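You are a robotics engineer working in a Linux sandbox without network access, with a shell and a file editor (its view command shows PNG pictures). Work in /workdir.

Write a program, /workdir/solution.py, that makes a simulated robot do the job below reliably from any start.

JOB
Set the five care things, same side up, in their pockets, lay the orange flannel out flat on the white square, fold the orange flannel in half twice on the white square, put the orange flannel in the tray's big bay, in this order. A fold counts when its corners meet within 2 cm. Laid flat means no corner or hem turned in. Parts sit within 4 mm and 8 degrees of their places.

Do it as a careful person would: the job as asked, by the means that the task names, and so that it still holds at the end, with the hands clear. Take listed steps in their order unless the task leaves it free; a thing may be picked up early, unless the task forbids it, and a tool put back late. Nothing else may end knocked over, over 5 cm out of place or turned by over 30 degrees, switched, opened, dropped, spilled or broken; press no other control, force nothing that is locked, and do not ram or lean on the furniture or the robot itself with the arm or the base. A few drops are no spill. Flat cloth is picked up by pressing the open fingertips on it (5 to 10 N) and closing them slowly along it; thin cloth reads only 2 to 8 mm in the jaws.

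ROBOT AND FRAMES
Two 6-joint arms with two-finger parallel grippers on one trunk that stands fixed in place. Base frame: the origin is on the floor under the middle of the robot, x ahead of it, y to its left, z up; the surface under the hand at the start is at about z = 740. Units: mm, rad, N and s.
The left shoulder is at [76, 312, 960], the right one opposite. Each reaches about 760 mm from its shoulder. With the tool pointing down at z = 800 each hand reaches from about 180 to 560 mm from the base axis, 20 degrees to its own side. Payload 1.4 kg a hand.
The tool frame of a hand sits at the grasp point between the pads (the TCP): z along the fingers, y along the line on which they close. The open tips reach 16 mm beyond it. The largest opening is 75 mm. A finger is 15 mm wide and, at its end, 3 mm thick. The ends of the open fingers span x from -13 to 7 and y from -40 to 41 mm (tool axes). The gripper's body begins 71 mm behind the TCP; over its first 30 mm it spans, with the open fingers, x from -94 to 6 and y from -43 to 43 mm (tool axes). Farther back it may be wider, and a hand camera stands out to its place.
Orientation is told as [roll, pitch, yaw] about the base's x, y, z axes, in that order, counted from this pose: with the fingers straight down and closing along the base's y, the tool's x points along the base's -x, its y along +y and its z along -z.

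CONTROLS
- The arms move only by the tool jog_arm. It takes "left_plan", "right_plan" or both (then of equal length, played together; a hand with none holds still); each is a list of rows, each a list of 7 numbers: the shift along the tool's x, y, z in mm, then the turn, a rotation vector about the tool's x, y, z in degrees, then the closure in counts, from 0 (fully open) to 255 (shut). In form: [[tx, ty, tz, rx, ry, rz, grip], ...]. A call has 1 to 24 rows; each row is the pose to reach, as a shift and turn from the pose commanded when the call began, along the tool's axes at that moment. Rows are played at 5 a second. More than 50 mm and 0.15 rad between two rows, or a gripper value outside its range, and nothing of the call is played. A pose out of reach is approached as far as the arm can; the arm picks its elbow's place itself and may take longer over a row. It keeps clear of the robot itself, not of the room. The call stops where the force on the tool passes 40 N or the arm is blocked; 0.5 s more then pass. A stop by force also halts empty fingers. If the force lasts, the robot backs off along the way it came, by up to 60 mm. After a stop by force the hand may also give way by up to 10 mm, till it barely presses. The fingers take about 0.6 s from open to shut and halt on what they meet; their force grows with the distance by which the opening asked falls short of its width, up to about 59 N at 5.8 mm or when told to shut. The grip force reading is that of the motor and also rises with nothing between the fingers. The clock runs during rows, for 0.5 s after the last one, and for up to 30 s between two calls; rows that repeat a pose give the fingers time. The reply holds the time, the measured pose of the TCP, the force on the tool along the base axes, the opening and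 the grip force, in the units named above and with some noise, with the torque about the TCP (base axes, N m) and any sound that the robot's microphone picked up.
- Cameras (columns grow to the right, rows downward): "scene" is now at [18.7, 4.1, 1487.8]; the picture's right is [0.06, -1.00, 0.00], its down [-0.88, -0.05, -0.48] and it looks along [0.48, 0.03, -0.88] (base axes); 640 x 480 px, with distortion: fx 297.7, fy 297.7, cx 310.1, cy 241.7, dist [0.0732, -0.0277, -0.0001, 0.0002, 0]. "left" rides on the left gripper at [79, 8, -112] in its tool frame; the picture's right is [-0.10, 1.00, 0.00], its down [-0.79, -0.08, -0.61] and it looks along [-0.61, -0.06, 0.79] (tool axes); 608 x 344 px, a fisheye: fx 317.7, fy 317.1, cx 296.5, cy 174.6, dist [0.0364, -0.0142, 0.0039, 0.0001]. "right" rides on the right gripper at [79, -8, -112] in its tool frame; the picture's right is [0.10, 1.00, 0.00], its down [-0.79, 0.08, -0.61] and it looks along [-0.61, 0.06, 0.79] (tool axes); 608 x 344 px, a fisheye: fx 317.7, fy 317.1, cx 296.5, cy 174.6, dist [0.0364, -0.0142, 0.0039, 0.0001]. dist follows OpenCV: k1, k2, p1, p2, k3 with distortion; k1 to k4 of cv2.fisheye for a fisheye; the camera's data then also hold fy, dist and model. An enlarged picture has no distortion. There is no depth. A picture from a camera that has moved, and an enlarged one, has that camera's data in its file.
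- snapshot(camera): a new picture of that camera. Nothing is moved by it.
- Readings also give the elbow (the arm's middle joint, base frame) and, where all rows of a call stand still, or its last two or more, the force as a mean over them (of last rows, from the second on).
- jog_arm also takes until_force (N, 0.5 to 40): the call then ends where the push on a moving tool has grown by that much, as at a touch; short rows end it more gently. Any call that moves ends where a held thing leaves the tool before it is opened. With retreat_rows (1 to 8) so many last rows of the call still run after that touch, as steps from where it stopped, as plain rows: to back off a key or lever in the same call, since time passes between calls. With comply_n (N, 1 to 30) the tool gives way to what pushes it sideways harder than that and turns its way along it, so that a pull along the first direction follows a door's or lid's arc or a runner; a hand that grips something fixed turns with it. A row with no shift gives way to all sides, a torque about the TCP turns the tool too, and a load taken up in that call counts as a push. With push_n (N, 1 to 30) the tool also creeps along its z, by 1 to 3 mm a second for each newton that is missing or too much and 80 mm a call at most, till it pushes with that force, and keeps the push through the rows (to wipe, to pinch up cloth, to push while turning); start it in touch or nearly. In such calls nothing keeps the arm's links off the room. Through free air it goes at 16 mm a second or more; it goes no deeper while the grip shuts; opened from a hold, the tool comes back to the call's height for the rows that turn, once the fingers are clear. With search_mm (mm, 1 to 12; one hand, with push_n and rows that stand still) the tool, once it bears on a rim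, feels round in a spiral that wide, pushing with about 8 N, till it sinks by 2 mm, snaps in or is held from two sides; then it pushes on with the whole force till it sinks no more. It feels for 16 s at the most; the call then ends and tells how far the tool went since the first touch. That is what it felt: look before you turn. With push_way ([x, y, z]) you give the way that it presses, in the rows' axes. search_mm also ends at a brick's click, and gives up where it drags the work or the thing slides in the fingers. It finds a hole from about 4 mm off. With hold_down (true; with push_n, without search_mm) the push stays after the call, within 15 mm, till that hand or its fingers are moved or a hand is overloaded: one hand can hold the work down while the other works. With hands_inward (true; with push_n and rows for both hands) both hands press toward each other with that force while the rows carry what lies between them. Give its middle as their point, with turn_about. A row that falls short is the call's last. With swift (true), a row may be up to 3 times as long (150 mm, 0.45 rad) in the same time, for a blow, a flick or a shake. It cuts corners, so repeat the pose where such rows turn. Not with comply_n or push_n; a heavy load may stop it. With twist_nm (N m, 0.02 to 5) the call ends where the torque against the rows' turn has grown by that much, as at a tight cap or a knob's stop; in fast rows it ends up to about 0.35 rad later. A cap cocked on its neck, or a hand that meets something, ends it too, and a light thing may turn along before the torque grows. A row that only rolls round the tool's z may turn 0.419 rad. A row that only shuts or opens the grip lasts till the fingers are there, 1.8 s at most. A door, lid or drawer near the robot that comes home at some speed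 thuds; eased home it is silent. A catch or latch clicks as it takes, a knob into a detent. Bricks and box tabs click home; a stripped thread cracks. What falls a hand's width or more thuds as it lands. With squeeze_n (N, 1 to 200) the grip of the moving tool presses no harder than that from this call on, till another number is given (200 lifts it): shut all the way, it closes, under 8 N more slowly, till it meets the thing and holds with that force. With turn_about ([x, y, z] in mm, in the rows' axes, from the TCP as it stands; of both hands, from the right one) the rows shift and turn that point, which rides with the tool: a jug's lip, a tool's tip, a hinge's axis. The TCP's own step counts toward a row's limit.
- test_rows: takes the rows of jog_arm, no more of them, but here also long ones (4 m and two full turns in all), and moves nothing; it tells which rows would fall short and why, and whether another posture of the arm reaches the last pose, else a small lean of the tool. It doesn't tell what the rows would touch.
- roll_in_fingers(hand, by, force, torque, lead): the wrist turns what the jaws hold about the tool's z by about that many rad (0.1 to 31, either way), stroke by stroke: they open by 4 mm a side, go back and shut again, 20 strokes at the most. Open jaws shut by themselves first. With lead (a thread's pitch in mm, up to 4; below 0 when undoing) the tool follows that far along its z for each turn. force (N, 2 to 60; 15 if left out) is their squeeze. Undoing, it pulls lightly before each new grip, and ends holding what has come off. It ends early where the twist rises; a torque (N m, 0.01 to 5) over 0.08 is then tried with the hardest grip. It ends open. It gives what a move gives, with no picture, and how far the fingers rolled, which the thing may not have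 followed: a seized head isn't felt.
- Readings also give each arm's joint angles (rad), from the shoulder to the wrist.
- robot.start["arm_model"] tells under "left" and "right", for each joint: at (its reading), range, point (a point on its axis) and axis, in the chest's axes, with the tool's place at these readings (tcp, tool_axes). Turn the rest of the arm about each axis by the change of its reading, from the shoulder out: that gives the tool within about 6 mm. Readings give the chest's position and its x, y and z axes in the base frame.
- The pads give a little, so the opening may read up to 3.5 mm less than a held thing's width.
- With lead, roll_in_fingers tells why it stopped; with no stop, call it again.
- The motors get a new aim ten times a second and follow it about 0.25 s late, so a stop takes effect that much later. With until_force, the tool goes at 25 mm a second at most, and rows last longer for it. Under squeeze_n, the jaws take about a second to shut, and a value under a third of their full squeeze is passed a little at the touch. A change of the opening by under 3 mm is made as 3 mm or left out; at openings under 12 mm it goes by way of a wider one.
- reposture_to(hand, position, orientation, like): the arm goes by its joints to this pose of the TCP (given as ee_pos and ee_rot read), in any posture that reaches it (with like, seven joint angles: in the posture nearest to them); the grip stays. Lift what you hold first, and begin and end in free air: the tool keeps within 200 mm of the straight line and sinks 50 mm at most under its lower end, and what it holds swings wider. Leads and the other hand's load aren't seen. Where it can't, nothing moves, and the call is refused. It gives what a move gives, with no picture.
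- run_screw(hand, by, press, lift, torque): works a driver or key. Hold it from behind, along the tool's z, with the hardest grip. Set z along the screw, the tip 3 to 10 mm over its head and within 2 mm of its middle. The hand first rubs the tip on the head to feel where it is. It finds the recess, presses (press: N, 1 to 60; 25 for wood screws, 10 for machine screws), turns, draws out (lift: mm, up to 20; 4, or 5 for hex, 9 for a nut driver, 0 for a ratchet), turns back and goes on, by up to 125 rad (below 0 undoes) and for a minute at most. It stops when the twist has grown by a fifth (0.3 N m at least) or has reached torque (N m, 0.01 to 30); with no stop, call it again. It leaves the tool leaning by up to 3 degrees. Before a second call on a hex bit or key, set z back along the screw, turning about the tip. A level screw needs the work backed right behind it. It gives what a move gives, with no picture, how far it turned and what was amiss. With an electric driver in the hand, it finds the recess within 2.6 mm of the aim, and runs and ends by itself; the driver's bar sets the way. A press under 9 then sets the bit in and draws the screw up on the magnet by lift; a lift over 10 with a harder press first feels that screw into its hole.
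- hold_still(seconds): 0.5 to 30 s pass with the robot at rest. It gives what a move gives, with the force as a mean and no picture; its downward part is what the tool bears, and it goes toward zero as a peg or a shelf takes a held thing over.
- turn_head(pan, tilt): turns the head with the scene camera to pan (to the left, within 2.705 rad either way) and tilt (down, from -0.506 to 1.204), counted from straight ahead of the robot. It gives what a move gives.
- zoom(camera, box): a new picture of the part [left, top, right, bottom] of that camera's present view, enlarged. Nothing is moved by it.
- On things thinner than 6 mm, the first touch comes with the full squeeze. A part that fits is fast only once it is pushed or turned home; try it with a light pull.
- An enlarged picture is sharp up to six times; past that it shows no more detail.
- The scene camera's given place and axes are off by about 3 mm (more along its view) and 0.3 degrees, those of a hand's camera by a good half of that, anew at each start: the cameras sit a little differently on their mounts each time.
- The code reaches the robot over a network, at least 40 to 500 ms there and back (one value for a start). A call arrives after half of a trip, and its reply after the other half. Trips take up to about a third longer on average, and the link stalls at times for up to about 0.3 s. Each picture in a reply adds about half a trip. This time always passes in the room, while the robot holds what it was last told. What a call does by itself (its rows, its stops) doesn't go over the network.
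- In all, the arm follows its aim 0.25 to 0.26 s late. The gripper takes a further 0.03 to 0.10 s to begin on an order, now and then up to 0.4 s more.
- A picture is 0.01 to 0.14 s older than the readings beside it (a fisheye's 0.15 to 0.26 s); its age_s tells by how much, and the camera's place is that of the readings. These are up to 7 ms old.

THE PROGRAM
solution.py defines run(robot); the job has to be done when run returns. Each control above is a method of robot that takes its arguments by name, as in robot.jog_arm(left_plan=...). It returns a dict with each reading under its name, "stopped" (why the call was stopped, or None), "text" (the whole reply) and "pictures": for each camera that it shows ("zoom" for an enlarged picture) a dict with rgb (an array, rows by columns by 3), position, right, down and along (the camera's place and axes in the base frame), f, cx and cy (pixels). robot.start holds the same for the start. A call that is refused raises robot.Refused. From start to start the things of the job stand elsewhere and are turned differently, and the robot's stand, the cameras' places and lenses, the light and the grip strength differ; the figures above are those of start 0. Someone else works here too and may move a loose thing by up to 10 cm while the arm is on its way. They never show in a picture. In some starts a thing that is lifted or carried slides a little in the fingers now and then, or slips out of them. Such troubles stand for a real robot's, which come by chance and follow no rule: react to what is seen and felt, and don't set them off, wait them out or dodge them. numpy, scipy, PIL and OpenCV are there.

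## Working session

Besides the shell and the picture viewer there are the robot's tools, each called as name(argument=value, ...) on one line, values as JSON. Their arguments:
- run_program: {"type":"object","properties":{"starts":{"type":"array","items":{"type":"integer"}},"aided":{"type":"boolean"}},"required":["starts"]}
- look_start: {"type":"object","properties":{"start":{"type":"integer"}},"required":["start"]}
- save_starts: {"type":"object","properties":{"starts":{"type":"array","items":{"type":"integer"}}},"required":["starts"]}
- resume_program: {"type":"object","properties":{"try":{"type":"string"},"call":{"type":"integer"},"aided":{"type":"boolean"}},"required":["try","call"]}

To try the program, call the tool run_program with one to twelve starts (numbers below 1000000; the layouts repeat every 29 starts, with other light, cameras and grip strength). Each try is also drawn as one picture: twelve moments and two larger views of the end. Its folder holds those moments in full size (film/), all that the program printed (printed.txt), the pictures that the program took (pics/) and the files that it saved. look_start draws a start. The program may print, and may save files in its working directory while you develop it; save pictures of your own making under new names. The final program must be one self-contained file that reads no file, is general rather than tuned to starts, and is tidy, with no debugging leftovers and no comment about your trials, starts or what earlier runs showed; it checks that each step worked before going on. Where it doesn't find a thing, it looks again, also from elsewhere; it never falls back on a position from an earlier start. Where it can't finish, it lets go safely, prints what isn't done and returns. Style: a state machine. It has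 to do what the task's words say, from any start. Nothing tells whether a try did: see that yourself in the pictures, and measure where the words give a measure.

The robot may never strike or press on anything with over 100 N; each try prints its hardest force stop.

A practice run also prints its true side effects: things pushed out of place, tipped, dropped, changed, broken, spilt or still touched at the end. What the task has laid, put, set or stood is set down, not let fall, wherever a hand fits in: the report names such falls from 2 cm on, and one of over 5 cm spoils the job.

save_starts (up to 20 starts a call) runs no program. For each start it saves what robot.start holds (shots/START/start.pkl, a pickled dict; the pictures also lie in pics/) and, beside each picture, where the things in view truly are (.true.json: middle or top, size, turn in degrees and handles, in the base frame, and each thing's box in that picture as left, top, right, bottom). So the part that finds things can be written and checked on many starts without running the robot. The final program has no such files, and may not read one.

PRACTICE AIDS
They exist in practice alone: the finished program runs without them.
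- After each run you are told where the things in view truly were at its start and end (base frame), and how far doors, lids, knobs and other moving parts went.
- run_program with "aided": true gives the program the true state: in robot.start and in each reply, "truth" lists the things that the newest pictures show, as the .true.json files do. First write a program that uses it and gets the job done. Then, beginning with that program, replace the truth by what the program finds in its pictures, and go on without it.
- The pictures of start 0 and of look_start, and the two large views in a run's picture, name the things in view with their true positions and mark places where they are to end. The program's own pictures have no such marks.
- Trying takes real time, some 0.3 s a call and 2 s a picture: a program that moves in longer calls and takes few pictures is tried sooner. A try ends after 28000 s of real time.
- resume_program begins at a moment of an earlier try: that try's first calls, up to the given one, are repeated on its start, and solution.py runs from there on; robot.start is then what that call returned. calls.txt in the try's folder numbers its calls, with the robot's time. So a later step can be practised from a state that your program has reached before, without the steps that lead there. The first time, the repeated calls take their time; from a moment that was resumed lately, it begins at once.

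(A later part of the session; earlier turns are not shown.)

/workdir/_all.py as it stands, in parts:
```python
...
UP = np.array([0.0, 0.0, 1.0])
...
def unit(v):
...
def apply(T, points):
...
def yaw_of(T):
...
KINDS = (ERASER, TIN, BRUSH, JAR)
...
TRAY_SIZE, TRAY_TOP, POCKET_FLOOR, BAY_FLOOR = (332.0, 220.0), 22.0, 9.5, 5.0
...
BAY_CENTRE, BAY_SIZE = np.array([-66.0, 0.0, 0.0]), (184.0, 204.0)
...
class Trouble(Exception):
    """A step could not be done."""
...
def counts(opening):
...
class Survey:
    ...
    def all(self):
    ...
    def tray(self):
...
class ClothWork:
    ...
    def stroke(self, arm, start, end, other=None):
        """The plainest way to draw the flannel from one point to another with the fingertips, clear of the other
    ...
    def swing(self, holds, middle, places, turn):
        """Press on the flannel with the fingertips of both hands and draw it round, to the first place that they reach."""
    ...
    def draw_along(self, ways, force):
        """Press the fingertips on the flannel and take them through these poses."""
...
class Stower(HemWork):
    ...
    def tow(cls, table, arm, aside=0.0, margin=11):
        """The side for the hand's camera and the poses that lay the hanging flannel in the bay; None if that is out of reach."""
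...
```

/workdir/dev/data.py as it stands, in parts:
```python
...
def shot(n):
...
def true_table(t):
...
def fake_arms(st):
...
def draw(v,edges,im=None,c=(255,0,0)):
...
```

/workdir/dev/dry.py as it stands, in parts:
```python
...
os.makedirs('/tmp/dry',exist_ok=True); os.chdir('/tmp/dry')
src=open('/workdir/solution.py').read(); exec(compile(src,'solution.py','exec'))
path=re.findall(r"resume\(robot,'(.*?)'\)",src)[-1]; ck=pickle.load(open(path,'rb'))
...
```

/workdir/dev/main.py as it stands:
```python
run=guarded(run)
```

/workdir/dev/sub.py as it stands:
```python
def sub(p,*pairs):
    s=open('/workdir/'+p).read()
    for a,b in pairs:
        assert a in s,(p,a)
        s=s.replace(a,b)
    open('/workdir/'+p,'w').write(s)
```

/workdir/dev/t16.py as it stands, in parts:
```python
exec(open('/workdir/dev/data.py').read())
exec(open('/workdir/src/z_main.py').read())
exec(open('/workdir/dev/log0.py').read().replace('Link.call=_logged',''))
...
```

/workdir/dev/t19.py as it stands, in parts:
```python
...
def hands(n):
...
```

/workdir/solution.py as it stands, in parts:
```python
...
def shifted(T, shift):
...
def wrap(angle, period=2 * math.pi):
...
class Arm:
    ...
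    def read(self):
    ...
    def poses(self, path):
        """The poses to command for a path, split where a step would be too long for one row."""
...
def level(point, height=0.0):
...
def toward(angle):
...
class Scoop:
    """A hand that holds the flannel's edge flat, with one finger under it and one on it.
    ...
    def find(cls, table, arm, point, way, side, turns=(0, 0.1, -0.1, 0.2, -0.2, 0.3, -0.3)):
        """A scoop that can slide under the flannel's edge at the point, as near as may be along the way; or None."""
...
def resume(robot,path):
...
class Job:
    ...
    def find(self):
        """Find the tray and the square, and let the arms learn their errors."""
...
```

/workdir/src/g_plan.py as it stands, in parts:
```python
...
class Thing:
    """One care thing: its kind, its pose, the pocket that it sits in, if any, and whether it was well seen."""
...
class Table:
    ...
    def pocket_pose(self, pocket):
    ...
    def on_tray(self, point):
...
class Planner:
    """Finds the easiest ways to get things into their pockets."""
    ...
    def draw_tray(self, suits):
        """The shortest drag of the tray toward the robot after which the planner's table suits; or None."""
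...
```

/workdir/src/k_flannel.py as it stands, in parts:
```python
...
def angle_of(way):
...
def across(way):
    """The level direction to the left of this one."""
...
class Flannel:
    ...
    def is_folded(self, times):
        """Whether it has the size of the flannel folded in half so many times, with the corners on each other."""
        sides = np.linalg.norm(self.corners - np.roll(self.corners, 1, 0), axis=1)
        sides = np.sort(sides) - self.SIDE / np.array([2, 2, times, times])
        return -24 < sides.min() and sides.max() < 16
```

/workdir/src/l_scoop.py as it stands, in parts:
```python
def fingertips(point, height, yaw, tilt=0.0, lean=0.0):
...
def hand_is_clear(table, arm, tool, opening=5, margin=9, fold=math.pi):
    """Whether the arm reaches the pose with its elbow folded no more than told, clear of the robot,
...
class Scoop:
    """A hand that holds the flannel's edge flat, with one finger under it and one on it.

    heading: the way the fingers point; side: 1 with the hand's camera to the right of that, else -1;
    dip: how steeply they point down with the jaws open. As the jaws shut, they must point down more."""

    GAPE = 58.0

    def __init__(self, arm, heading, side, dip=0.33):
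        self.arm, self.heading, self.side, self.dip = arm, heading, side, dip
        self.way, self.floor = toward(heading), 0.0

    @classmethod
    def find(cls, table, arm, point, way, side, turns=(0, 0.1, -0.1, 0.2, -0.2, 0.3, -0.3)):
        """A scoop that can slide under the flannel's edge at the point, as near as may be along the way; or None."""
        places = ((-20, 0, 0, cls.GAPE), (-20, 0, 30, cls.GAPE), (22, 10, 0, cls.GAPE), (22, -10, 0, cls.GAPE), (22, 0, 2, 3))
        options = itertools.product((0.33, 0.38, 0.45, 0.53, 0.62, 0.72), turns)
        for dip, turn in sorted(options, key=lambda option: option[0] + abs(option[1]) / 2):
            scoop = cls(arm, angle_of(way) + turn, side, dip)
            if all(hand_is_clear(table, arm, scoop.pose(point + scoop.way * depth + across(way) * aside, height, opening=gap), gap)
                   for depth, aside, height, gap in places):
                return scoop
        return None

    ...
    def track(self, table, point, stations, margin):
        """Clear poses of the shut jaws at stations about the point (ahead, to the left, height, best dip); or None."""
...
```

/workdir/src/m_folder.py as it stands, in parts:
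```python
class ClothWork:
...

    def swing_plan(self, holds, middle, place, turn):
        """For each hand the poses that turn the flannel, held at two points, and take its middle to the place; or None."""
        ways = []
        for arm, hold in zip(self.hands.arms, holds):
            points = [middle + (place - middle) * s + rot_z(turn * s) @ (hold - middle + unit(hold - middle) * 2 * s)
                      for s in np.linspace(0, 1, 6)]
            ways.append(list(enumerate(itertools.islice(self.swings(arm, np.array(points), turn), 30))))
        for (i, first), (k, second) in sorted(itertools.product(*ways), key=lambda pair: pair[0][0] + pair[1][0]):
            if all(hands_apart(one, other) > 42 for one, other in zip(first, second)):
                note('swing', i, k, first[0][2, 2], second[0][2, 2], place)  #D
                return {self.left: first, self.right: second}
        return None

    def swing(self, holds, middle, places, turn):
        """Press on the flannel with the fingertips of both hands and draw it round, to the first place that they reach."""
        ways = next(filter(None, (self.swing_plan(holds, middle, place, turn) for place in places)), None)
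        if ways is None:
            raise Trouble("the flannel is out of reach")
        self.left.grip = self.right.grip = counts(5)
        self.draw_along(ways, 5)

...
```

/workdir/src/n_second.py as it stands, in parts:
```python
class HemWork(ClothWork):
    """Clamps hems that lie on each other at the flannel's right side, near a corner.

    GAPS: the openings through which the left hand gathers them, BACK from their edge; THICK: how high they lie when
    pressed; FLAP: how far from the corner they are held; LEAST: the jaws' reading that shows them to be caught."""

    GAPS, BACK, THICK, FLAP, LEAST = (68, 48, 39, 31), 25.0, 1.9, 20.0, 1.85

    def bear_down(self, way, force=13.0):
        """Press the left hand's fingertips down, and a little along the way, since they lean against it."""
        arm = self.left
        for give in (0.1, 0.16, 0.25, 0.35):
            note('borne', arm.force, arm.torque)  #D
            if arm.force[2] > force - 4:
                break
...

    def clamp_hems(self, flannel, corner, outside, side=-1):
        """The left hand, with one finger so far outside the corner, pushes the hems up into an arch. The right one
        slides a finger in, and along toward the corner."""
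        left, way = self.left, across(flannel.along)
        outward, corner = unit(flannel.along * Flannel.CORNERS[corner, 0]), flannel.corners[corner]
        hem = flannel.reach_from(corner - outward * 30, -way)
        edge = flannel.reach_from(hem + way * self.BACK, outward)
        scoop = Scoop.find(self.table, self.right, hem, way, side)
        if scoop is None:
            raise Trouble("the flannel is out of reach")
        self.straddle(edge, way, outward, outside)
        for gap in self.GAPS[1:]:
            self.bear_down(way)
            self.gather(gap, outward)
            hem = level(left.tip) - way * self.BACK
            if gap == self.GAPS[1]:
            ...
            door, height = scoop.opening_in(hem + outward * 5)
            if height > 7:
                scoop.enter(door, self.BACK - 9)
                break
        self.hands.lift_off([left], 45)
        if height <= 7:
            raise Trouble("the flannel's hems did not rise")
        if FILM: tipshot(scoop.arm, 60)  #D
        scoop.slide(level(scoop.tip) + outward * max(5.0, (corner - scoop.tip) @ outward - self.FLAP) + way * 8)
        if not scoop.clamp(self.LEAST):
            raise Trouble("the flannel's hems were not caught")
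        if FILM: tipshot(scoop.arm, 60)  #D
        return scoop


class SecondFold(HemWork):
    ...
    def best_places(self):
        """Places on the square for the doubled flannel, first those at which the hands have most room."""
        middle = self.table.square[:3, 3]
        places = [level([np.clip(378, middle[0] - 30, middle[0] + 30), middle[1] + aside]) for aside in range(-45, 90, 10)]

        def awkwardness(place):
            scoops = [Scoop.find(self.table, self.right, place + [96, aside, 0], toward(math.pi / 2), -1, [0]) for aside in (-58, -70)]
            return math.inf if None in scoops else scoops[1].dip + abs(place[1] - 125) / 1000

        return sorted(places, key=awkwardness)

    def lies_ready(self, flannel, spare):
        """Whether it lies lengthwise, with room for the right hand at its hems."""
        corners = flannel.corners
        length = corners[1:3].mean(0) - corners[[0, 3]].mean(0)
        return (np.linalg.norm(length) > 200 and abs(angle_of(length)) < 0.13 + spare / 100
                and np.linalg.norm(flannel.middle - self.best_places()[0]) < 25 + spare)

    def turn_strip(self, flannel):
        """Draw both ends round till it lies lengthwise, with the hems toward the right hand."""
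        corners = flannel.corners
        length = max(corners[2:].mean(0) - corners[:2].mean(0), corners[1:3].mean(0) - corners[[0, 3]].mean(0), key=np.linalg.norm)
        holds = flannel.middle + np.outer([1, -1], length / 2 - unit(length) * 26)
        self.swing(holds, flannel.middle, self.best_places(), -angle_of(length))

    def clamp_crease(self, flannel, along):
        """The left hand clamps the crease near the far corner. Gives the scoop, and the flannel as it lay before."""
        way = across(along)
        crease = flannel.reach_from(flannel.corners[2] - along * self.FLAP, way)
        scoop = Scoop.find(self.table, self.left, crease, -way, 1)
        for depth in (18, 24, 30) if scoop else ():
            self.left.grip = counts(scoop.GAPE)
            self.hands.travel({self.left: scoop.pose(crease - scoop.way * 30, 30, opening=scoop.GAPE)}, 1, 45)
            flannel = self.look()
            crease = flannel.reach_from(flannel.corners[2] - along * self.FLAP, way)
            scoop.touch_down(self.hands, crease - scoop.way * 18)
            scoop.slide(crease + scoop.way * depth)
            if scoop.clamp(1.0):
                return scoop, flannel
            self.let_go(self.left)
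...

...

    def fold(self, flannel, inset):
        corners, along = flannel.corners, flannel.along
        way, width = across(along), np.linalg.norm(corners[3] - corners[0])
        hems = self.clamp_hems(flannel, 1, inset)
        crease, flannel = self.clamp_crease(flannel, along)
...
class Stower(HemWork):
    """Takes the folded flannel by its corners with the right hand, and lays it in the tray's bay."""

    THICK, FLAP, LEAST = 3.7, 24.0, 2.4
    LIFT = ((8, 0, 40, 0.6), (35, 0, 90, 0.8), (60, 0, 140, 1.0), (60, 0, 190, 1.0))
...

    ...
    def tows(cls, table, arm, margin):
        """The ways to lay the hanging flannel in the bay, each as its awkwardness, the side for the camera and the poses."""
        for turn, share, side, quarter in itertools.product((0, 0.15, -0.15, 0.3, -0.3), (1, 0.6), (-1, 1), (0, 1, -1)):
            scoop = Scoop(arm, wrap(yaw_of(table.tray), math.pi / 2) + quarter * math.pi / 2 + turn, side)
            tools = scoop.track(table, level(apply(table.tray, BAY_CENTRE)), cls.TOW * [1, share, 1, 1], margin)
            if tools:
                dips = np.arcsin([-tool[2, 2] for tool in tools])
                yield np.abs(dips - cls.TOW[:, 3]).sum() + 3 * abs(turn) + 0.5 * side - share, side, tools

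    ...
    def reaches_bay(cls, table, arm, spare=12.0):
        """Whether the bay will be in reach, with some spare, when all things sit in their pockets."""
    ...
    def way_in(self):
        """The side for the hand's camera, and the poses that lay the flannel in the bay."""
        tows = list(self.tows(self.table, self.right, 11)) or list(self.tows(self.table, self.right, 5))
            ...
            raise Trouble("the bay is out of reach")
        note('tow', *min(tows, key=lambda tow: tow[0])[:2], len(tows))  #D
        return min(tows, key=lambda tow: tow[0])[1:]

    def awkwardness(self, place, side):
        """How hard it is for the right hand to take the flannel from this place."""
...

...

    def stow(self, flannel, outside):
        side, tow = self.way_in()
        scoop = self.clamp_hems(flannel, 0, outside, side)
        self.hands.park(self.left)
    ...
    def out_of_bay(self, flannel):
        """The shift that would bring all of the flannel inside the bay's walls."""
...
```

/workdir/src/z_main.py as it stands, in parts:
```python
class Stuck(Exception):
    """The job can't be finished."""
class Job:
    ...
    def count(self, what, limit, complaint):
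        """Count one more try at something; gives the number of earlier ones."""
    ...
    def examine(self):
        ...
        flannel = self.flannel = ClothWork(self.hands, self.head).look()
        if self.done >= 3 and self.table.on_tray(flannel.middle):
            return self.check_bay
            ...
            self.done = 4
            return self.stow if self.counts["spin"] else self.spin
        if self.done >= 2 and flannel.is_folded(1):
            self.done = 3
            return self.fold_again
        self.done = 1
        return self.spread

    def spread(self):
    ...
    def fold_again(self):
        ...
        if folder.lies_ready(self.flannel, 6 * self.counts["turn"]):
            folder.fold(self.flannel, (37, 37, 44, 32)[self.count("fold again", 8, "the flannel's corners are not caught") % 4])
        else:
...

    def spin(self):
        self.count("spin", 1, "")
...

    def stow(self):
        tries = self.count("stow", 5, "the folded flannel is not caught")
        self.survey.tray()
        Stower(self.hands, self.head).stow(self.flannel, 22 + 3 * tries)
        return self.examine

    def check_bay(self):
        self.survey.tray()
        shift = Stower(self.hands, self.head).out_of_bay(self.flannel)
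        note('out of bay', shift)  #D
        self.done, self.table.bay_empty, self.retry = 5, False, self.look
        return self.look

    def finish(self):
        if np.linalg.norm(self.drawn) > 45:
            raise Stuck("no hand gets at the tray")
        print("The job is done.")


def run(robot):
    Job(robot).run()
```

View /workdir/v/o.png

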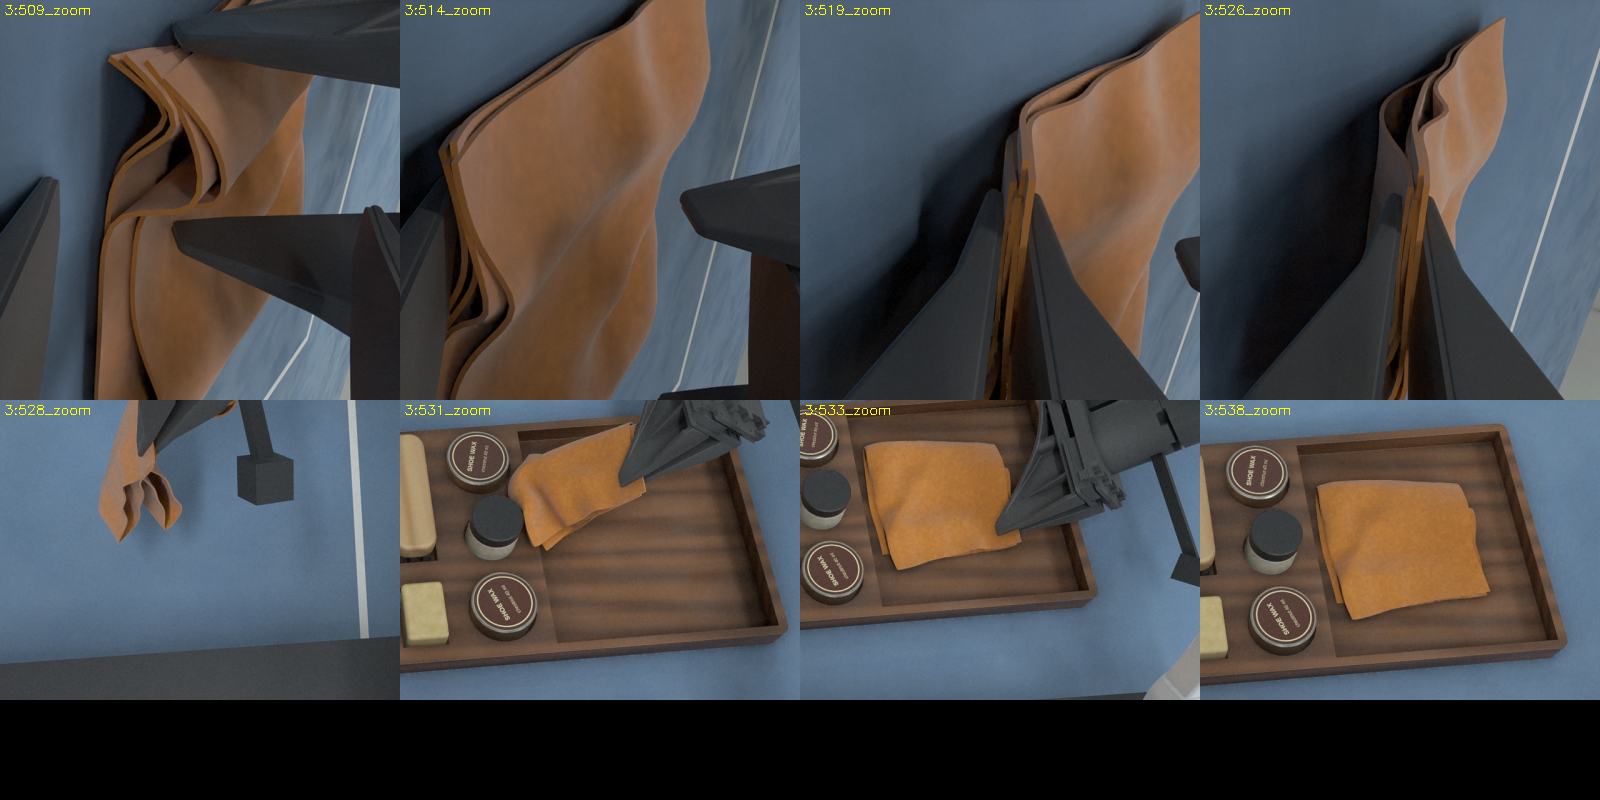

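```bash
cd /workdir; cat src/h_survey.py; grep -n "SQUARE_OUTER" src/d_shapes.py; cat > /tmp/t2.py <<'E'
import numpy as np,time,sys
exec(open('/workdir/solution.py').read())
j=resume(None,'/workdir/runs/141_start3/ck_spin.pkl'); R=j.hands.right; tb=j.table
tb.tray=shifted(tb.tray,[900,0,0]); tb.things=[]
for side in (-1,1):
  print('side',side,'x:',*['%6d'%x for x in (245,255,265,275,285,300,330,470,485,500,515,530,545)])
  for y in (10,40,70,100,130):
    o=[]
    for x in (245,255,265,275,285,300,330,470,485,500,515,530,545):
        s=Scoop.find(tb,R,level([x,y]),toward(math.pi/2),side)
        o.append('  -   ' if s is None else '%2d/%+3d'%(s.dip*100,round((s.heading-math.pi/2)*100)))
    print('     y %3d'%y,*o)
E
python3 /tmp/t2.py; grep -E "flannel|STATE|flaps|held" runs/141_start*/notes.txt | cut -c1-190 | grep -A12 "STATE fold_again" | head -60
```

```text
def hide_things(view, things, grow=3):
    """The view's mask with these things added."""
    mask = getattr(view, "hidden", np.zeros(view.rgb.shape[:2], np.uint8)).copy()
    for thing in things:
        cover(mask, view, apply(thing.T, thing.kind.hull), grow)
    return mask


def largest_part(mask):
    labels, count = ndimage.label(mask)
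    return labels == 1 + np.bincount(labels.ravel())[1:].argmax() if count else labels > 0


def offset_from(T, place, kind):
    """How far (mm) and by what turn (rad) a thing is off a place."""
    turn = 0.0 if kind.round else abs(wrap(yaw_of(T) - yaw_of(place), math.pi))
    return np.linalg.norm(T[:2, 3] - place[:2, 3]), turn


def fits_around(view, kind, guess, spread):
    """Fits of a thing from a guess; one that lies on its side is tried with its top every way."""
    if kind.upright is kind:
        return [fit_thing(view, kind, guess, spread)]
    return [fit_thing(view, kind, guess @ pose(rot_z(turn), [0, 0, 0]), spread[:5] + (0.3,), 7.0)
            for turn in np.arange(8) * math.pi / 4]


class Survey:
    """Keeps the table's model up to date from the scene camera; the arms have to be parked."""

    def __init__(self, head, table):
        self.head, self.table = head, table

    def all(self):
        self.head.overview()
        view = self.tray()
        self.cloth()
        found = [thing for kind in KINDS for pocket in kind.pockets for thing in self.in_pocket(view, kind, pocket)]
        for kind in (BRUSH, TIN, JAR, ERASER):
            while sum(thing.kind.upright is kind for thing in found) < len(kind.pockets):
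                thing = self.loose(kind, found)
                if thing is None:
                    break
                found.append(thing)
        self.table.things = found

    def tray(self):
        view = self.head.close_up_of(self.table.tray, TRAY_SIZE)
        hidden = hide_things(view, [thing for thing in self.table.things if thing.pocket])
        tray, share = self.head.fit_flat(view, tray_edges, self.table.tray, (8, 6, 4, 3, 2, 1.5, 1), hidden)
        note('tray', tray[:2, 3], math.degrees(yaw_of(tray)), share)  #D
        if share < 0.55:
            other, other_share, other_view = self.head.find_tray()
            if other_share > share:
                tray, share, view = other, other_share, other_view
        if share < 0.3:
            raise Missing("the tray is not to be seen")
        self.table.tray = tray
        return view

    def cloth(self):
        grid = ground_grid(self.head.TABLE_LOW, self.head.TABLE_HIGH, TABLE + 4, 3.0)
        mask = largest_part(from_above(self.head.wide, cloth_mask(self.head.wide), grid) > 127)
        if mask.sum() > 200:
            (x, y), (length, width), turn = cv2.minAreaRect(np.float32(grid[mask][:, :2]))
            self.table.cloth = (flat_pose(x, y, math.radians(turn)), (length + 8, width + 8, 18.0))

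    def in_pocket(self, view, kind, pocket):
        """The thing at a pocket, if there is one: seated, or caught on the rim."""
        place, rim = self.table.pocket_pose(pocket), TRAY_TOP - POCKET_FLOOR
        T, match = fit_thing(view, kind, place, reach=3.0, above=rim + 1)
        off, turn = offset_from(T, place, kind)
        if match > 0.3: note('pocket', kind.name, off, math.degrees(turn), match)  #D
        if match > 0.7 and off < 3.2 and turn < 0.1:
            return [Thing(kind, T, pocket)]
        caught = [place @ nudged(np.eye(4), [*way * 2, rim / 2, *way[::-1] * [1, -1] * rim / kind.size[1::-1], 0])
                  for way in np.array([[1, 0], [-1, 0], [0, 1], [0, -1]])] + [shifted(place, UP * rim)]
        fits = [fit_thing(view, kind, guess, (3, 3, 1.5, 0.05, 0.05, 0.1), 4.0, rim) for guess in caught] if match > 0.25 else []
        if fits: note('caught', [(offset_from(T, place, kind)[0].round(1), round(m, 2)) for T, m in fits])  #D
        T, match = max(fits, key=lambda fit: fit[1] - offset_from(fit[0], place, kind)[0] / 40, default=(None, 0))
        return [Thing(kind, T)] if match > 0.7 else []

    def support(self, T):
        """The height of what a thing at this place would stand on."""
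        local = apply(inverse(self.table.tray), T[:3, 3])
        if plan_distance(local, TRAY_SIZE, 8) > 0:
            return 0.0
        return BAY_FLOOR if plan_distance(local - BAY_CENTRE, BAY_SIZE, 0) < -15 else TRAY_TOP - 3

    def loose(self, kind, found):
        """One more thing of the kind, apart from those found; or None."""
        head, known = self.head, [thing for thing in self.table.things if thing.kind.upright is kind]
        guesses = [likely_places(head.wide, shape, head.TABLE_LOW, head.TABLE_HIGH, 5) for shape in [kind] + kind.lying[:1]]
        guesses = [T for rank in range(5) for places in guesses for T in places[rank:rank + 1]]
        best, tried = (0.5, None), []
        for guess in guesses + [thing.T for thing in known]:
            if any(thing.covers(guess[:3, 3], 8) for thing in found) or any(np.linalg.norm(guess[:2, 3] - p) < 20 for p in tried):
                continue
            for thing in known:
                if thing.sure and thing.T is not guess and np.all(offset_from(guess, thing.T, kind) < np.array([7, 0.2])):
                    return thing
            tried.append(guess[:2, 3])
            match, thing = self.closer_look(kind, guess)
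            if match > best[0] and not any(other.covers(thing.T[:3, 3], 8) for other in found):
                best = (match, thing)
            if best[0] > 0.7:
                break
        return best[1]

    def closer_look(self, kind, near):
        view, base = self.head.close_up_of(near, kind.size, 45), self.support(near)
        spread = (6, 6, 4, 0.2, 0.2, 0.15) if base else (6, 6, 0.01, 1e-4, 1e-4, 0.15)
        best = (0.0, None)
        for shape in [kind] + kind.lying:
            for guess in likely_places(view, shape, near[:2, 3] - 75, near[:2, 3] + 75, 1, base, 1.5):
                for T, match in fits_around(view, shape, guess, spread):
                    note('look', shape.name, shape.size, T[:3, 3], math.degrees(yaw_of(T)), match)  #D
                    match -= 0 if shape is kind else 0.1
                    if match > best[0]:
                        best = (match, Thing(shape, T, sure=match > 0.8 and base == 0))
            if best[0] > 0.88:
                break
        return best
88:SQUARE_OUTER, SQUARE_INNER = 330.0, 316.0
89:TAPE = (box_edges(0, 0, 0, SQUARE_OUTER, SQUARE_OUTER, BRIGHT, step=4)
side -1 x:    245    255    265    275    285    300    330    470    485    500    515    530    545
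     y  10   -    33/+30 33/+20 33/+10 33/ +0 33/ +0 33/ +0 33/ +0 33/ +0 33/ +0 33/ +0 33/ +0 33/ +0
     y  40   -    33/+30 33/+20 33/+10 33/ +0 33/ +0 33/ +0 33/ +0 33/ +0 33/ +0 33/ +0 33/ +0 33/ +0
     y  70   -    33/+30 33/+20 33/+10 33/ +0 33/ +0 33/ +0 33/ +0 33/ +0 33/ +0 33/ +0 33/ +0 33/-10
     y 100   -    33/+30 33/+20 33/+10 33/ +0 33/ +0 33/ +0 33/ +0 33/ +0 33/ +0 33/ +0 33/-10 33/-10
     y 130   -    33/+30 33/+20 33/+10 33/ +0 33/ +0 33/ +0 33/ +0 33/ +0 33/ +0 33/-10 33/-10 33/-20
side 1 x:    245    255    265    275    285    300    330    470    485    500    515    530    545
     y  10   -      -      -      -      -      -    72/-20 33/-30 33/-30 33/-30   -      -      -   
     y  40   -      -      -      -      -      -    72/-20 33/-30 33/-30 33/-30 33/-30 33/-30 33/-30
     y  70   -      -      -      -      -    72/-10 33/ +0 33/-20 33/-20 33/-20 33/-30 33/-30 33/-30
     y 100   -      -      -      -      -    72/-10 33/ +0 33/-20 33/-20 33/-20 33/-20 33/-20 33/-20
     y 130   -      -      -      -    72/ +0 33/+10 33/ +0 33/-10 33/-20 33/-20 33/-20 33/-20 33/-20
runs/141_start22/notes.txt:[356] STATE fold_again 667.1
runs/141_start22/notes.txt:[363] STATE examine 692.9
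runs/141_start22/notes.txt:[370] flannel [[260.0, 49.0], [516.0, 85.0], [503.0, 208.0], [248.0, 174.0]] [-6, 129, -5, 127, 66, 75] 180 TRUE1 gaps [-2, 0] [-3, 1] at [[259.0, 45.0, 741.0], [5
runs/141_start22/notes.txt:[370] STATE fold_again 705.5
runs/141_start22/notes.txt:[387] TROUBLE the flannel's hems did not rise
runs/141_start22/notes.txt:[387] STATE recover 738.3
runs/141_start22/notes.txt:[388] STATE examine 741.1
runs/141_start22/notes.txt:[394] flannel [[275.0, 47.0], [522.0, 81.0], [513.0, 203.0], [261.0, 172.0]] [2, 130, -2, 127, 72, 80] 178 TRUE1 gaps [-1, -1] [2, 2] at [[273.0, 43.0, 741.0], [52
runs/141_start22/notes.txt:[394] STATE fold_again 753.4
runs/141_start22/notes.txt:[417] flannel [[282.0, 45.0], [534.0, 87.0], [520.0, 205.0], [270.0, 170.0]] [-4, 134, -1, 126, 70, 79] 177 TRUE1 gaps [2, -1] [1, 0] at [[278.0, 42.0, 741.0], [52
runs/141_start22/notes.txt:[423] flaps 125.49 6.72 [22.16, 14.14] true [[-228.0, -22.0], [-226.0, -23.0], [27.0, -18.0], [26.0, -18.0]]
runs/141_start22/notes.txt:[428] held [1.3, -1.76, 3.99] [-3.76, 9.38, -5.7] [0.85, 2.21, 11.26] [3.32, -5.53, 11.93]
runs/141_start22/notes.txt:[429] STATE examine 827.8
runs/141_start22/notes.txt:[437] flannel [[268.0, 52.0], [397.0, 61.0], [367.0, 184.0], [259.0, 174.0]] [122, 125, 143, 129, 191, 177] 126 TRUE2 max 14 rel [0, -1] [-11, 5] [-10, 9] at [275.
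runs/141_start22/notes.txt:[437] STATE spin 843.8
runs/141_start22/notes.txt:[444] STATE examine 866.5
runs/141_start22/notes.txt:[448] flannel [[275.0, 108.0], [392.0, 144.0], [377.0, 245.0], [254.0, 229.0]] [130, 150, 128, 129, 186, 195] 119 TRUE2 max 14 rel [-1, 0] [7, 12] [9, 10] at [245.
runs/141_start22/notes.txt:[448] STATE spread 871.5
runs/141_start22/notes.txt:[454] STATE examine 891.6
runs/141_start22/notes.txt:[458] flannel [[365.0, -12.0], [491.0, 11.0], [484.0, 113.0], [360.0, 112.0]] [124, 149, 127, 128, 184, 191] 122 TRUE2 max 14 rel [0, -1] [8, 10] [9, 8] at [348.0,
runs/141_start22/notes.txt:[458] STATE spread 897.7
--
runs/141_start3/notes.txt:[330] STATE fold_again 665.4
runs/141_start3/notes.txt:[337] STATE examine 692.0
runs/141_start3/notes.txt:[344] flannel [[253.0, 76.0], [508.0, 106.0], [499.0, 230.0], [242.0, 199.0]] [-5, 127, -7, 129, 66, 74] 180 TRUE1 gaps [-6, 0] [-6, -2] at [[258.0, 75.0, 741.0], [
runs/141_start3/notes.txt:[344] STATE fold_again 705.6
runs/141_start3/notes.txt:[361] TROUBLE the flannel's hems did not rise
runs/141_start3/notes.txt:[361] STATE recover 741.6
runs/141_start3/notes.txt:[362] STATE examine 744.3
runs/141_start3/notes.txt:[368] flannel [[265.0, 74.0], [511.0, 102.0], [505.0, 226.0], [252.0, 198.0]] [4, 128, -3, 128, 72, 80] 178 TRUE1 gaps [-4, 0] [-2, -2] at [[268.0, 73.0, 741.0], [5
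runs/141_start3/notes.txt:[368] STATE fold_again 757.2
runs/141_start3/notes.txt:[385] TROUBLE the flannel's hems did not rise
runs/141_start3/notes.txt:[385] STATE recover 798.2
runs/141_start3/notes.txt:[386] STATE examine 800.9
runs/141_start3/notes.txt:[392] flannel [[276.0, 72.0], [521.0, 101.0], [515.0, 224.0], [263.0, 197.0]] [5, 129, -2, 127, 72, 81] 178 TRUE1 gaps [-1, -1] [1, 0] at [[276.0, 72.0, 741.0], [52
runs/141_start3/notes.txt:[392] STATE fold_again 813.8
runs/141_start3/notes.txt:[415] flannel [[284.0, 69.0], [539.0, 112.0], [521.0, 227.0], [272.0, 193.0]] [-6, 136, 1, 127, 71, 78] 177 TRUE1 gaps [2, -3] [3, 2] at [[281.0, 71.0, 741.0], [529
runs/141_start3/notes.txt:[424] flaps 125.41 11.21 [23.78, 11.79] true [[-221.0, -21.0], [-220.0, -24.0], [32.0, -13.0], [29.0, -14.0]]
runs/141_start3/notes.txt:[429] held [0.14, -2.8, 0.41] [-3.76, 7.28, -3.15] [1.21, 1.77, 12.69] [3.24, -2.63, 12.14]
runs/141_start3/notes.txt:[430] STATE examine 902.7
runs/141_start3/notes.txt:[438] flannel [[279.0, 63.0], [404.0, 74.0], [374.0, 199.0], [262.0, 185.0]] [127, 124, 139, 129, 190, 176] 126 TRUE2 max 8 rel [1, -3] [-2, 1] [-4, 2] at [278.0, 6
runs/141_start3/notes.txt:[438] STATE spin 919.8
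runs/141_start3/notes.txt:[445] STATE examine 943.4
runs/141_start3/notes.txt:[449] flannel [[289.0, 148.0], [414.0, 165.0], [409.0, 278.0], [281.0, 264.0]] [126, 139, 123, 136, 179, 191] 122 TRUE2 max 10 rel [-3, -1] [4, 6] [1, 3] at [283.0,
runs/141_start3/notes.txt:[449] STATE stow 948.7
runs/141_start3/notes.txt:[460] TROUBLE the flannel's crease was not caught
runs/141_start3/notes.txt:[460] STATE recover 979.0
runs/141_start3/notes.txt:[462] STATE examine 984.5
```

```bash
cd /workdir; cat > /tmp/e.py <<'E'
s=open('/workdir/src/n_second.py').read()
a=s.index('    def awkwardness(self, place, side)'); b=s.index('    def stow(')
s=s[:a]+'''    def awkwardness(self, corner, along, side):
        """How hard it is for the right hand to take the flannel up by a corner at this place."""
        scoop = Scoop.find(self.table, self.right, corner + along * self.DOOR, across(along), side)
        if scoop is None or not scoop.track(self.table, corner + along * self.DOOR + scoop.way * 22, self.LIFT, 11):
            return math.inf
        return scoop.dip + abs(scoop.heading - angle_of(across(along))) / 2

    def lies_ready(self, flannel, spare):
        return self.awkwardness(flannel.corners[0], flannel.along, self.way_in()[0]) < 0.46 + spare

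    def draw_near(self, flannel):
        """Draw the flannel under the open left hand to where the right hand has room at its side."""
        side, middle, turn = self.way_in()[0], flannel.middle, -flannel.turn
        places = sorted((level([x, y]) for x in range(345, 440, 15) for y in range(90, 241, 30)), key=lambda place: np.linalg.norm(place - middle) / 2000
                        + max(self.awkwardness(place + [x, -70, 0], toward(0), side) for x in (-75, -50)))
        spins = ([fingertips(middle + (place - middle) * s, 0, flannel.turn + yaw + turn * s) for s in np.linspace(0, 1, 5)]
                 for place in places for yaw in (math.pi / 4, -math.pi / 4))
        spin = next((tools for tools in spins if all(hand_is_clear(self.table, self.left, tool, 75) for tool in tools)), None)
        if spin is None:
            raise Trouble("the flannel is out of reach")
        self.left.grip = counts(75)
        self.draw_along({self.left: spin}, 8)

'''+s[b:]
s+='''
    def nudge(self, flannel, shift):
        """Draw the flannel a little farther into the bay, by its leading side."""
        start = level(apply(self.table.tray, BAY_CENTRE))
        start = flannel.middle + unit(shift) * 25 if self.table.on_tray(flannel.middle) else start
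        drag = self.stroke(self.right, start, start + shift + unit(shift) * 10)
        if drag is None:
            raise Trouble("the flannel is out of reach")
        drag.tool = shifted(drag.tool, UP * (BAY_FLOOR + 8))
        self.hands.draw([drag], 7)
'''
s=s.replace('''        start = level(apply(self.table.tray, BAY_CENTRE))
        start = flannel.middle + unit(shift) * 25 if self.table.on_tray(flannel.middle) else start
''','''        start = flannel.middle + unit(shift) * 25
''')
open('/workdir/src/n_second.py','w').write(s)
exec(open('/workdir/dev/sub.py').read())
sub('src/n_second.py',
("    THICK, FLAP, LEAST = 3.7, 24.0, 2.4","    THICK, LEAST = 3.7, 2.4"),
("    GAPS, BACK, THICK, FLAP, LEAST = (68, 48, 39, 31), 25.0, 1.9, 20.0, 1.85","    GAPS, BACK, THICK, DOOR, FLAP, LEAST = (68, 48, 39, 31), 25.0, 1.9, 17.0, 20.0, 1.85"),
("pressed; FLAP: how far from the corner they are held; LEAST: the jaws' reading that shows them to be caught.","pressed; DOOR and FLAP: how far from the corner they rise and are held; LEAST: the jaws' reading that shows them\n    to be caught."),
("corner - outward * 30, -way)","corner - outward * self.DOOR, -way)"),
("max(5.0, (corner - scoop.tip)","max(0.0, (corner - scoop.tip)"),
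("np.clip(378, middle[0] - 30, middle[0] + 30)","np.clip(392, middle[0] - 35, middle[0] + 35)"),
("place + [96, aside, 0]","place + [108, aside, 0]"),
("def fold(self, flannel, inset):","def fold(self, flannel, outside):"),
("self.clamp_hems(flannel, 1, inset)","self.clamp_hems(flannel, 1, outside)"),
("self.swing(holds, flannel.middle, self.best_places(), -angle_of(length))","self.swing(holds, flannel.middle, self.best_places(), -angle_of(length) * 1.03)"),
("3 * abs(turn) + 0.5 * side - share","3 * abs(turn) + side - share"))
sub('src/k_flannel.py',("return -24 < sides.min() and sides.max() < 16","return -12 - 12 * times < sides.min() and sides.max() < 12 + 5 * times"))
s=open('/workdir/src/z_main.py').read()
a=s.index('    def spin(self)'); b=s.index('    def finish(')
s=s[:a]+'''    def stow(self):
        self.survey.tray()
        stower = Stower(self.hands, self.head)
        if stower.lies_ready(self.flannel, 0.08 * self.counts["draw"]):
            stower.stow(self.flannel, (6, 4, 8)[self.count("stow", 7, "the folded flannel is not caught") % 3])
        else:
            self.count("draw", 4, "the folded flannel can't be drawn within reach")
            stower.draw_near(self.flannel)
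        return self.examine

    def check_bay(self):
        """Check that the flannel lies within the bay's walls; then have a last look at everything."""
        self.survey.tray()
        stower = Stower(self.hands, self.head)
        shift = stower.out_of_bay(self.flannel)
        note('out of bay', shift)  #D
        if np.linalg.norm(shift) > 6:
            self.count("nudge", 3, "the flannel sticks out of the bay")
            stower.nudge(self.flannel, shift)
            return self.examine
        self.done, self.table.bay_empty, self.retry = 5, False, self.look
        return self.look

'''+s[b:]
open('/workdir/src/z_main.py','w').write(s)
sub('src/z_main.py',("self.done >= 3 and self.table.on_tray","self.done >= 4 and self.table.on_tray"),
("            return self.stow if self.counts[\"spin\"] else self.spin\n","            return self.stow\n"),
("(37, 37, 44, 32)[self.count(\"fold again\", 8, \"the flannel's corners are not caught\") % 4]","(6, 4, 8)[self.count(\"fold again\", 8, \"the flannel's corners are not caught\") % 3]"),
("        self.done = 1\n        return self.spread\n","        if self.done >= 3 and flannel.area < 0.7 * flannel.SIDE ** 2:\n            self.done = 2\n            raise Stuck(\"the folds have come out of shape\")\n        self.done = 1\n        return self.spread\n"))
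E
python3 /tmp/e.py; dev/mk.sh; cat > dev/t21.py <<'E'
exec(open('/workdir/dev/data.py').read())
import sys,time
def note(*a): pass
for n in eval(sys.argv[1]):
    t0=time.process_time(); st,t=shot(n); tb=true_table(t); A=fake_arms(st); R=A[1]
    ok=Stower.reaches_bay(tb,R)
    out=[n,apply(tb.tray,BAY_CENTRE)[:2].round(),round(math.degrees(yaw_of(tb.tray))),ok]
    if not ok:
        d=Planner(tb,A).draw_tray(lambda after:Stower.reaches_bay(after.table,R,25))
        out+=[d and (d.arm.side,(d.outcome-tb.tray)[:2,3].round())]
        if d: tb.tray=d.outcome
    tb.things=[Thing(kind, tb.pocket_pose(pocket), pocket) for kind in KINDS for pocket in kind.pockets]
    T=sorted(Stower.tows(tb,R,11),key=lambda t:t[0])
    if T: c,s,tow=T[0]; out+=[len(T),round(c,2),s,round(math.degrees(angle_of(tow[0][:3,2]))),''.join('%x'%round(10*math.asin(-t[2,2])) for t in tow)]
    print(*out,round(time.process_time()-t0))
E
OMP_NUM_THREADS=1 python3 dev/t21.py 'range(29)'; sed -n '/def draw_tray/,/def pocket_ease/p' src/g_plan.py; sed -n '/def tray_back/,$p' src/g_plan.py
```

```text
0 [ 609. -220.] 153 True 19 -0.65 -1 54 77898778 0
1 [ 693. -236.] 157 True 4 0.35 -1 -14 778989bc 0
2 [ 602. -305.] 110 True 17 -1.8 -1 20 9aa98778 0
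3 [ 393. -255.] 90 True 37 -1.9 -1 90 aaa98778 0
4 [ 288. -142.] 3 True 12 -1.05 -1 102 aaa98778 0
5 [ 512. -277.] 77 True 23 -1.9 -1 -13 aaa98778 0
6 [ 339. -217.] 83 True 32 -1.9 -1 83 aaa98778 0
7 [ 423. -278.] 88 True 37 -1.9 -1 88 aaa98778 0
8 [ 570. -220.] 168 True 22 -0.9 -1 -12 aaa989bc 0
9 [ 467. -168.] -176 True 26 -1.9 -1 94 aaa98778 0
10 [ 404. -232.] -2 True 35 -1.9 -1 88 aaa98778 0
11 [ 555. -235.] 115 True 20 -1.9 -1 25 aaa98778 0
12 [ 584. -253.] 177 True 20 -0.9 -1 -3 aaa989bc 0
13 [ 553. -138.] -156 True 20 -0.9 -1 24 aaa989bc 0
14 [ 531. -184.] 180 True 23 -1.25 -1 81 8aa98778 0
15 [ 556. -262.] 1 True 22 -1.9 -1 1 aaa98778 0
16 [ 538. -305.] 179 True 23 -0.9 -1 -1 aaa989bc 0
17 [ 358. -186.] 1 True 34 -1.9 -1 91 aaa98778 0
18 [ 678. -140.] -157 True 19 0.3 -1 23 667889bc 0
19 [ 524. -115.] 173 True 22 -1.6 -1 83 89a98778 0
20 [ 585. -139.] -94 True 19 -1.9 -1 -4 aaa98778 0
21 [ 512. -187.] 11 True 25 -1.9 -1 11 aaa98778 0
22 [ 725. -178.] -146 True 6 2.2 1 34 556889a9 0
23 [ 481. -197.] 179 True 24 -1.9 -1 89 aaa98778 0
24 [ 485. -135.] -33 True 23 -1.9 -1 57 aaa98778 0
25 [ 379. -207.] -8 True 33 -1.9 -1 82 aaa98778 0
26 [ 424. -153.] -4 True 26 -1.9 -1 86 aaa98778 0
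27 [ 529. -152.] -92 True 21 -1.9 -1 -2 aaa98778 0
28 [ 737. -253.] 169 False ('right', array([-69.,  13.])) 15 -0.4 -1 -11 889989bc 1
    def draw_tray(self, suits):
        """The shortest drag of the tray toward the robot after which the planner's table suits; or None."""
        for length, way in itertools.product(range(35, 211, 35), ([-1, 0, 0], [1, 0, 0], [0, -1, 0], [0, 1, 0])):
            shift = self.table.tray[:3, :3] @ way * length
            if shift[0] < 0 and self.tray_can_go(shift) and suits(self.with_tray_moved(shift)):
                drag = self.tray_drag(np.array(way) * length)
                if drag:
                    return drag
        return None

    def pocket_ease(self, thing):
    def tray_back(self, shift):
        """A short drag that takes the tray on along the larger part of the shift, or along the other; or None."""
        parts = sorted(np.diag(shift @ self.table.tray[:3, :3]), key=np.linalg.norm, reverse=True)
        parts = [part for part in parts if np.linalg.norm(part) > 14 and np.linalg.norm(shift) > 25]
        drags = (self.tray_drag(part * min(1, 85 / np.linalg.norm(part))) for part in parts)
        return next((drag for drag in drags if drag), None)

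    def next_step(self, things):
        """A leg or a drag that brings one of the things on, the earlier ones first; or None."""
        awkward = []
        for thing in things:
            if self.ease(thing, thing.T, False) > self.HARD_TO_TAKE:
                step = self.draw_nearer(thing)
            elif thing.kind.upright is not thing.kind:
                step = self.set_upright(thing)
            elif self.pocket_ease(thing) > self.AWKWARD:
                step = self.draw_tray(lambda after: after.pocket_ease(thing) < self.AWKWARD - 0.7)
            else:
                step = self.to_pocket(thing)
            if step:
                return step
            awkward.append(thing)
        steps = (self.set_upright(thing) if thing.kind.upright is not thing.kind
                 else self.to_pocket(thing) or self.out_of_the_way(thing) for thing in awkward)
        return next((step for step in steps if step), None)

    def out_of_the_way(self, thing):
        """A leg that clears the table between the tray and the robot of a thing whose pocket is out of reach."""
        def in_the_way(T):
            return abs(T[1, 3] - self.table.tray[1, 3]) < 270
        if in_the_way(thing.T):
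            for T in self.free_poses(thing, thing.kind, self.arms, (0.0,)):
                leg = not in_the_way(T) and self.leg(thing, thing.T, T, thing.kind)
                if leg:
                    return leg
        return None
```

```bash
cd /workdir; cat > /tmp/e.py <<'E'
exec(open('/workdir/dev/sub.py').read())
sub('src/n_second.py',
('''        """The ways to lay the hanging flannel in the bay, each as its awkwardness, the side for the camera and the poses."""
        for turn, share, side, quarter in itertools.product((0, 0.15, -0.15, 0.3, -0.3), (1, 0.6), (-1, 1), (0, 1, -1)):
            scoop = Scoop(arm, wrap(yaw_of(table.tray), math.pi / 2) + quarter * math.pi / 2 + turn, side)
''','''        """The ways to lay the hanging flannel in the bay, each as its awkwardness and its poses."""
        for turn, share, quarter in itertools.product((0, 0.15, -0.15, 0.3, -0.3), (1, 0.6), (0, 1, -1)):
            scoop = Scoop(arm, wrap(yaw_of(table.tray), math.pi / 2) + quarter * math.pi / 2 + turn)
'''),
("3 * abs(turn) + side - share, side, tools","3 * abs(turn) - share, tools"),
('''"""The side for the hand's camera, and the poses that lay the flannel in the bay."""''','''"""The poses that lay the flannel in the bay best."""'''),
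("note('tow', *min(tows, key=lambda tow: tow[0])[:2], len(tows))","note('tow', min(tows, key=lambda tow: tow[0])[0], len(tows))"),
("return min(tows, key=lambda tow: tow[0])[1:]","return min(tows, key=lambda tow: tow[0])[1]"),
("def awkwardness(self, corner, along, side):","def awkwardness(self, corner, along):"),
("across(along), side)\n        if scoop is None or not","across(along))\n        if scoop is None or not"),
("flannel.along, self.way_in()[0]) < 0.46","flannel.along) < 0.49"),
("side, middle, turn = self.way_in()[0], flannel.middle, -flannel.turn","middle, turn = flannel.middle, -flannel.turn"),
("toward(0), side) for x","toward(0)) for x"),
("side, tow = self.way_in()\n        scoop = self.clamp_hems(flannel, 0, outside, side)","tow = self.way_in()\n        scoop = self.clamp_hems(flannel, 0, outside)"),
("def clamp_hems(self, flannel, corner, outside, side=-1):","def clamp_hems(self, flannel, corner, outside):"),
("self.right, hem, way, side)","self.right, hem, way)"),
("toward(math.pi / 2), -1, [0])","toward(math.pi / 2), [0])"),
("crease, -way, 1)","crease, -way)"),
("np.linalg.norm(length) > 200 and","np.linalg.norm(length) > flannel.SIDE - 16 - spare and"),
('"""Draw both ends round till it lies lengthwise, with the hems toward the right hand."""','"""Draw both ends round and apart till it lies lengthwise, with the hems toward the right hand."""'),
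("-angle_of(length) * 1.03)","-angle_of(length) * 1.03,\n                   2 + max(0.0, flannel.SIDE - np.linalg.norm(length)) / 2)"),
)
sub('src/m_folder.py',
("def swing_plan(self, holds, middle, place, turn):","def swing_plan(self, holds, middle, place, turn, stretch):"),
("unit(hold - middle) * 2 * s","unit(hold - middle) * stretch * s"),
("def swing(self, holds, middle, places, turn):","def swing(self, holds, middle, places, turn, stretch):"),
("self.swing_plan(holds, middle, place, turn)","self.swing_plan(holds, middle, place, turn, stretch)"))
sub('src/l_scoop.py',
('''    heading: the way the fingers point; side: 1 with the hand's camera to the right of that, else -1;
    dip: how steeply they point down with the jaws open. As the jaws shut, they must point down more."""''',
'''    heading: the way the fingers point, with the hand's camera toward the robot's middle;
    dip: how steeply they point down with the jaws open. As the jaws shut, they must point down more."""'''),
("def __init__(self, arm, heading, side, dip=0.33):\n        self.arm, self.heading, self.side, self.dip = arm, heading, side, dip","def __init__(self, arm, heading, dip=0.33):\n        self.arm, self.heading, self.side, self.dip = arm, heading, arm.sign, dip"),
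("def find(cls, table, arm, point, way, side, turns","def find(cls, table, arm, point, way, turns"),
("cls(arm, angle_of(way) + turn, side, dip)","cls(arm, angle_of(way) + turn, dip)"))
sub('src/k_flannel.py',('''        sides = np.sort(sides) - self.SIDE / np.array([2, 2, times, times])
        return -12 - 12 * times < sides.min() and sides.max() < 12 + 5 * times''','''        sides = np.sort(sides) / self.SIDE * [2, 2, times, times]
        return 0.72 < sides.min() and sides.max() < 1.17'''))
E
python3 /tmp/e.py; dev/mk.sh; sed -i 's/c,s,tow=T\[0\]/c,tow=T[0]/; s/round(c,2),s,/round(c,2),/' dev/t21.py; OMP_NUM_THREADS=1 python3 dev/t21.py '[1,18,22,28]'; dev/mk.sh dev/log0.py src/z_main.py dev/main.py; python3 -m pyflakes solution.py 2>&1 | head
```

```text
1 [ 693. -236.] 157 True 4 1.35 -14 778989bc 0
18 [ 678. -140.] -157 True 9 1.3 23 667889bc 0
22 [ 725. -178.] -146 False ('right', array([-58., -39.])) 9 1.3 34 667889bc 1
28 [ 737. -253.] 169 False ('right', array([-69.,  13.])) 6 0.6 -11 889989bc 1
python3.13: No module named pyflakes
```

run_program(starts=[128], aided=false)

```text
start 128: the program ran to its end; ended at 1124 s after 517 calls; force stops 0; side effects: none; picture: runs/148_start128/film.png
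truly, at the start (base frame, mm): wooden care tray middle [518.0, -250.0, 751.0], turned 177.0 degrees; small wax tin middle [393.0, 280.0, 753.0], turned 63.0 degrees; crepe eraser middle [471.0, -457.0, 754.0], turned 101.0 degrees; small wax tin middle [542.0, -612.0, 753.0], turned -161.0 degrees; cream jar middle [553.0, 346.0, 764.0], turned -87.0 degrees; welt brush middle [436.0, 405.0, 758.0], turned -51.0 degrees; orange flannel middle [541.0, 85.0, 749.0], its own corners [[448.0, -1.0, 741.0], [583.0, -70.0, 743.0], [638.0, 172.0, 741.0], [496.0, 236.0, 741.0]], 57% lying open; white square top [397.0, 80.0, 740.0], turned -90.0 degrees; tray's big bay top [584.0, -253.0, 745.0], turned 177.0 degrees
truly, at the end (base frame, mm): wooden care tray middle [518.0, -250.0, 751.0], turned 177.0 degrees; small wax tin middle [454.0, -179.0, 762.0], turned -22.0 degrees; crepe eraser middle [383.0, -312.0, 763.0], turned 178.0 degrees; small wax tin middle [449.0, -317.0, 762.0], turned -135.0 degrees; cream jar middle [452.0, -248.0, 773.0], turned 172.0 degrees; welt brush middle [387.0, -209.0, 767.0], turned -3.0 degrees; orange flannel middle [591.0, -263.0, 756.0], its own corners [[549.0, -187.0, 746.0], [555.0, -187.0, 750.0], [544.0, -193.0, 750.0], [621.0, -329.0, 762.0]], 23% lying open; white square top [397.0, 80.0, 740.0], turned -90.0 degrees; tray's big bay top [584.0, -253.0, 745.0], turned 177.0 degrees
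Trouble: the wax tin is not where it was.
Trouble: the wax tin is not in the jaws.
Trouble: the flannel was not pinched up evenly.
Trouble: a row fell short.
Trouble: a layer of the flannel was missed.
Trouble: the flannel's hems did not rise.
The job is done.
```

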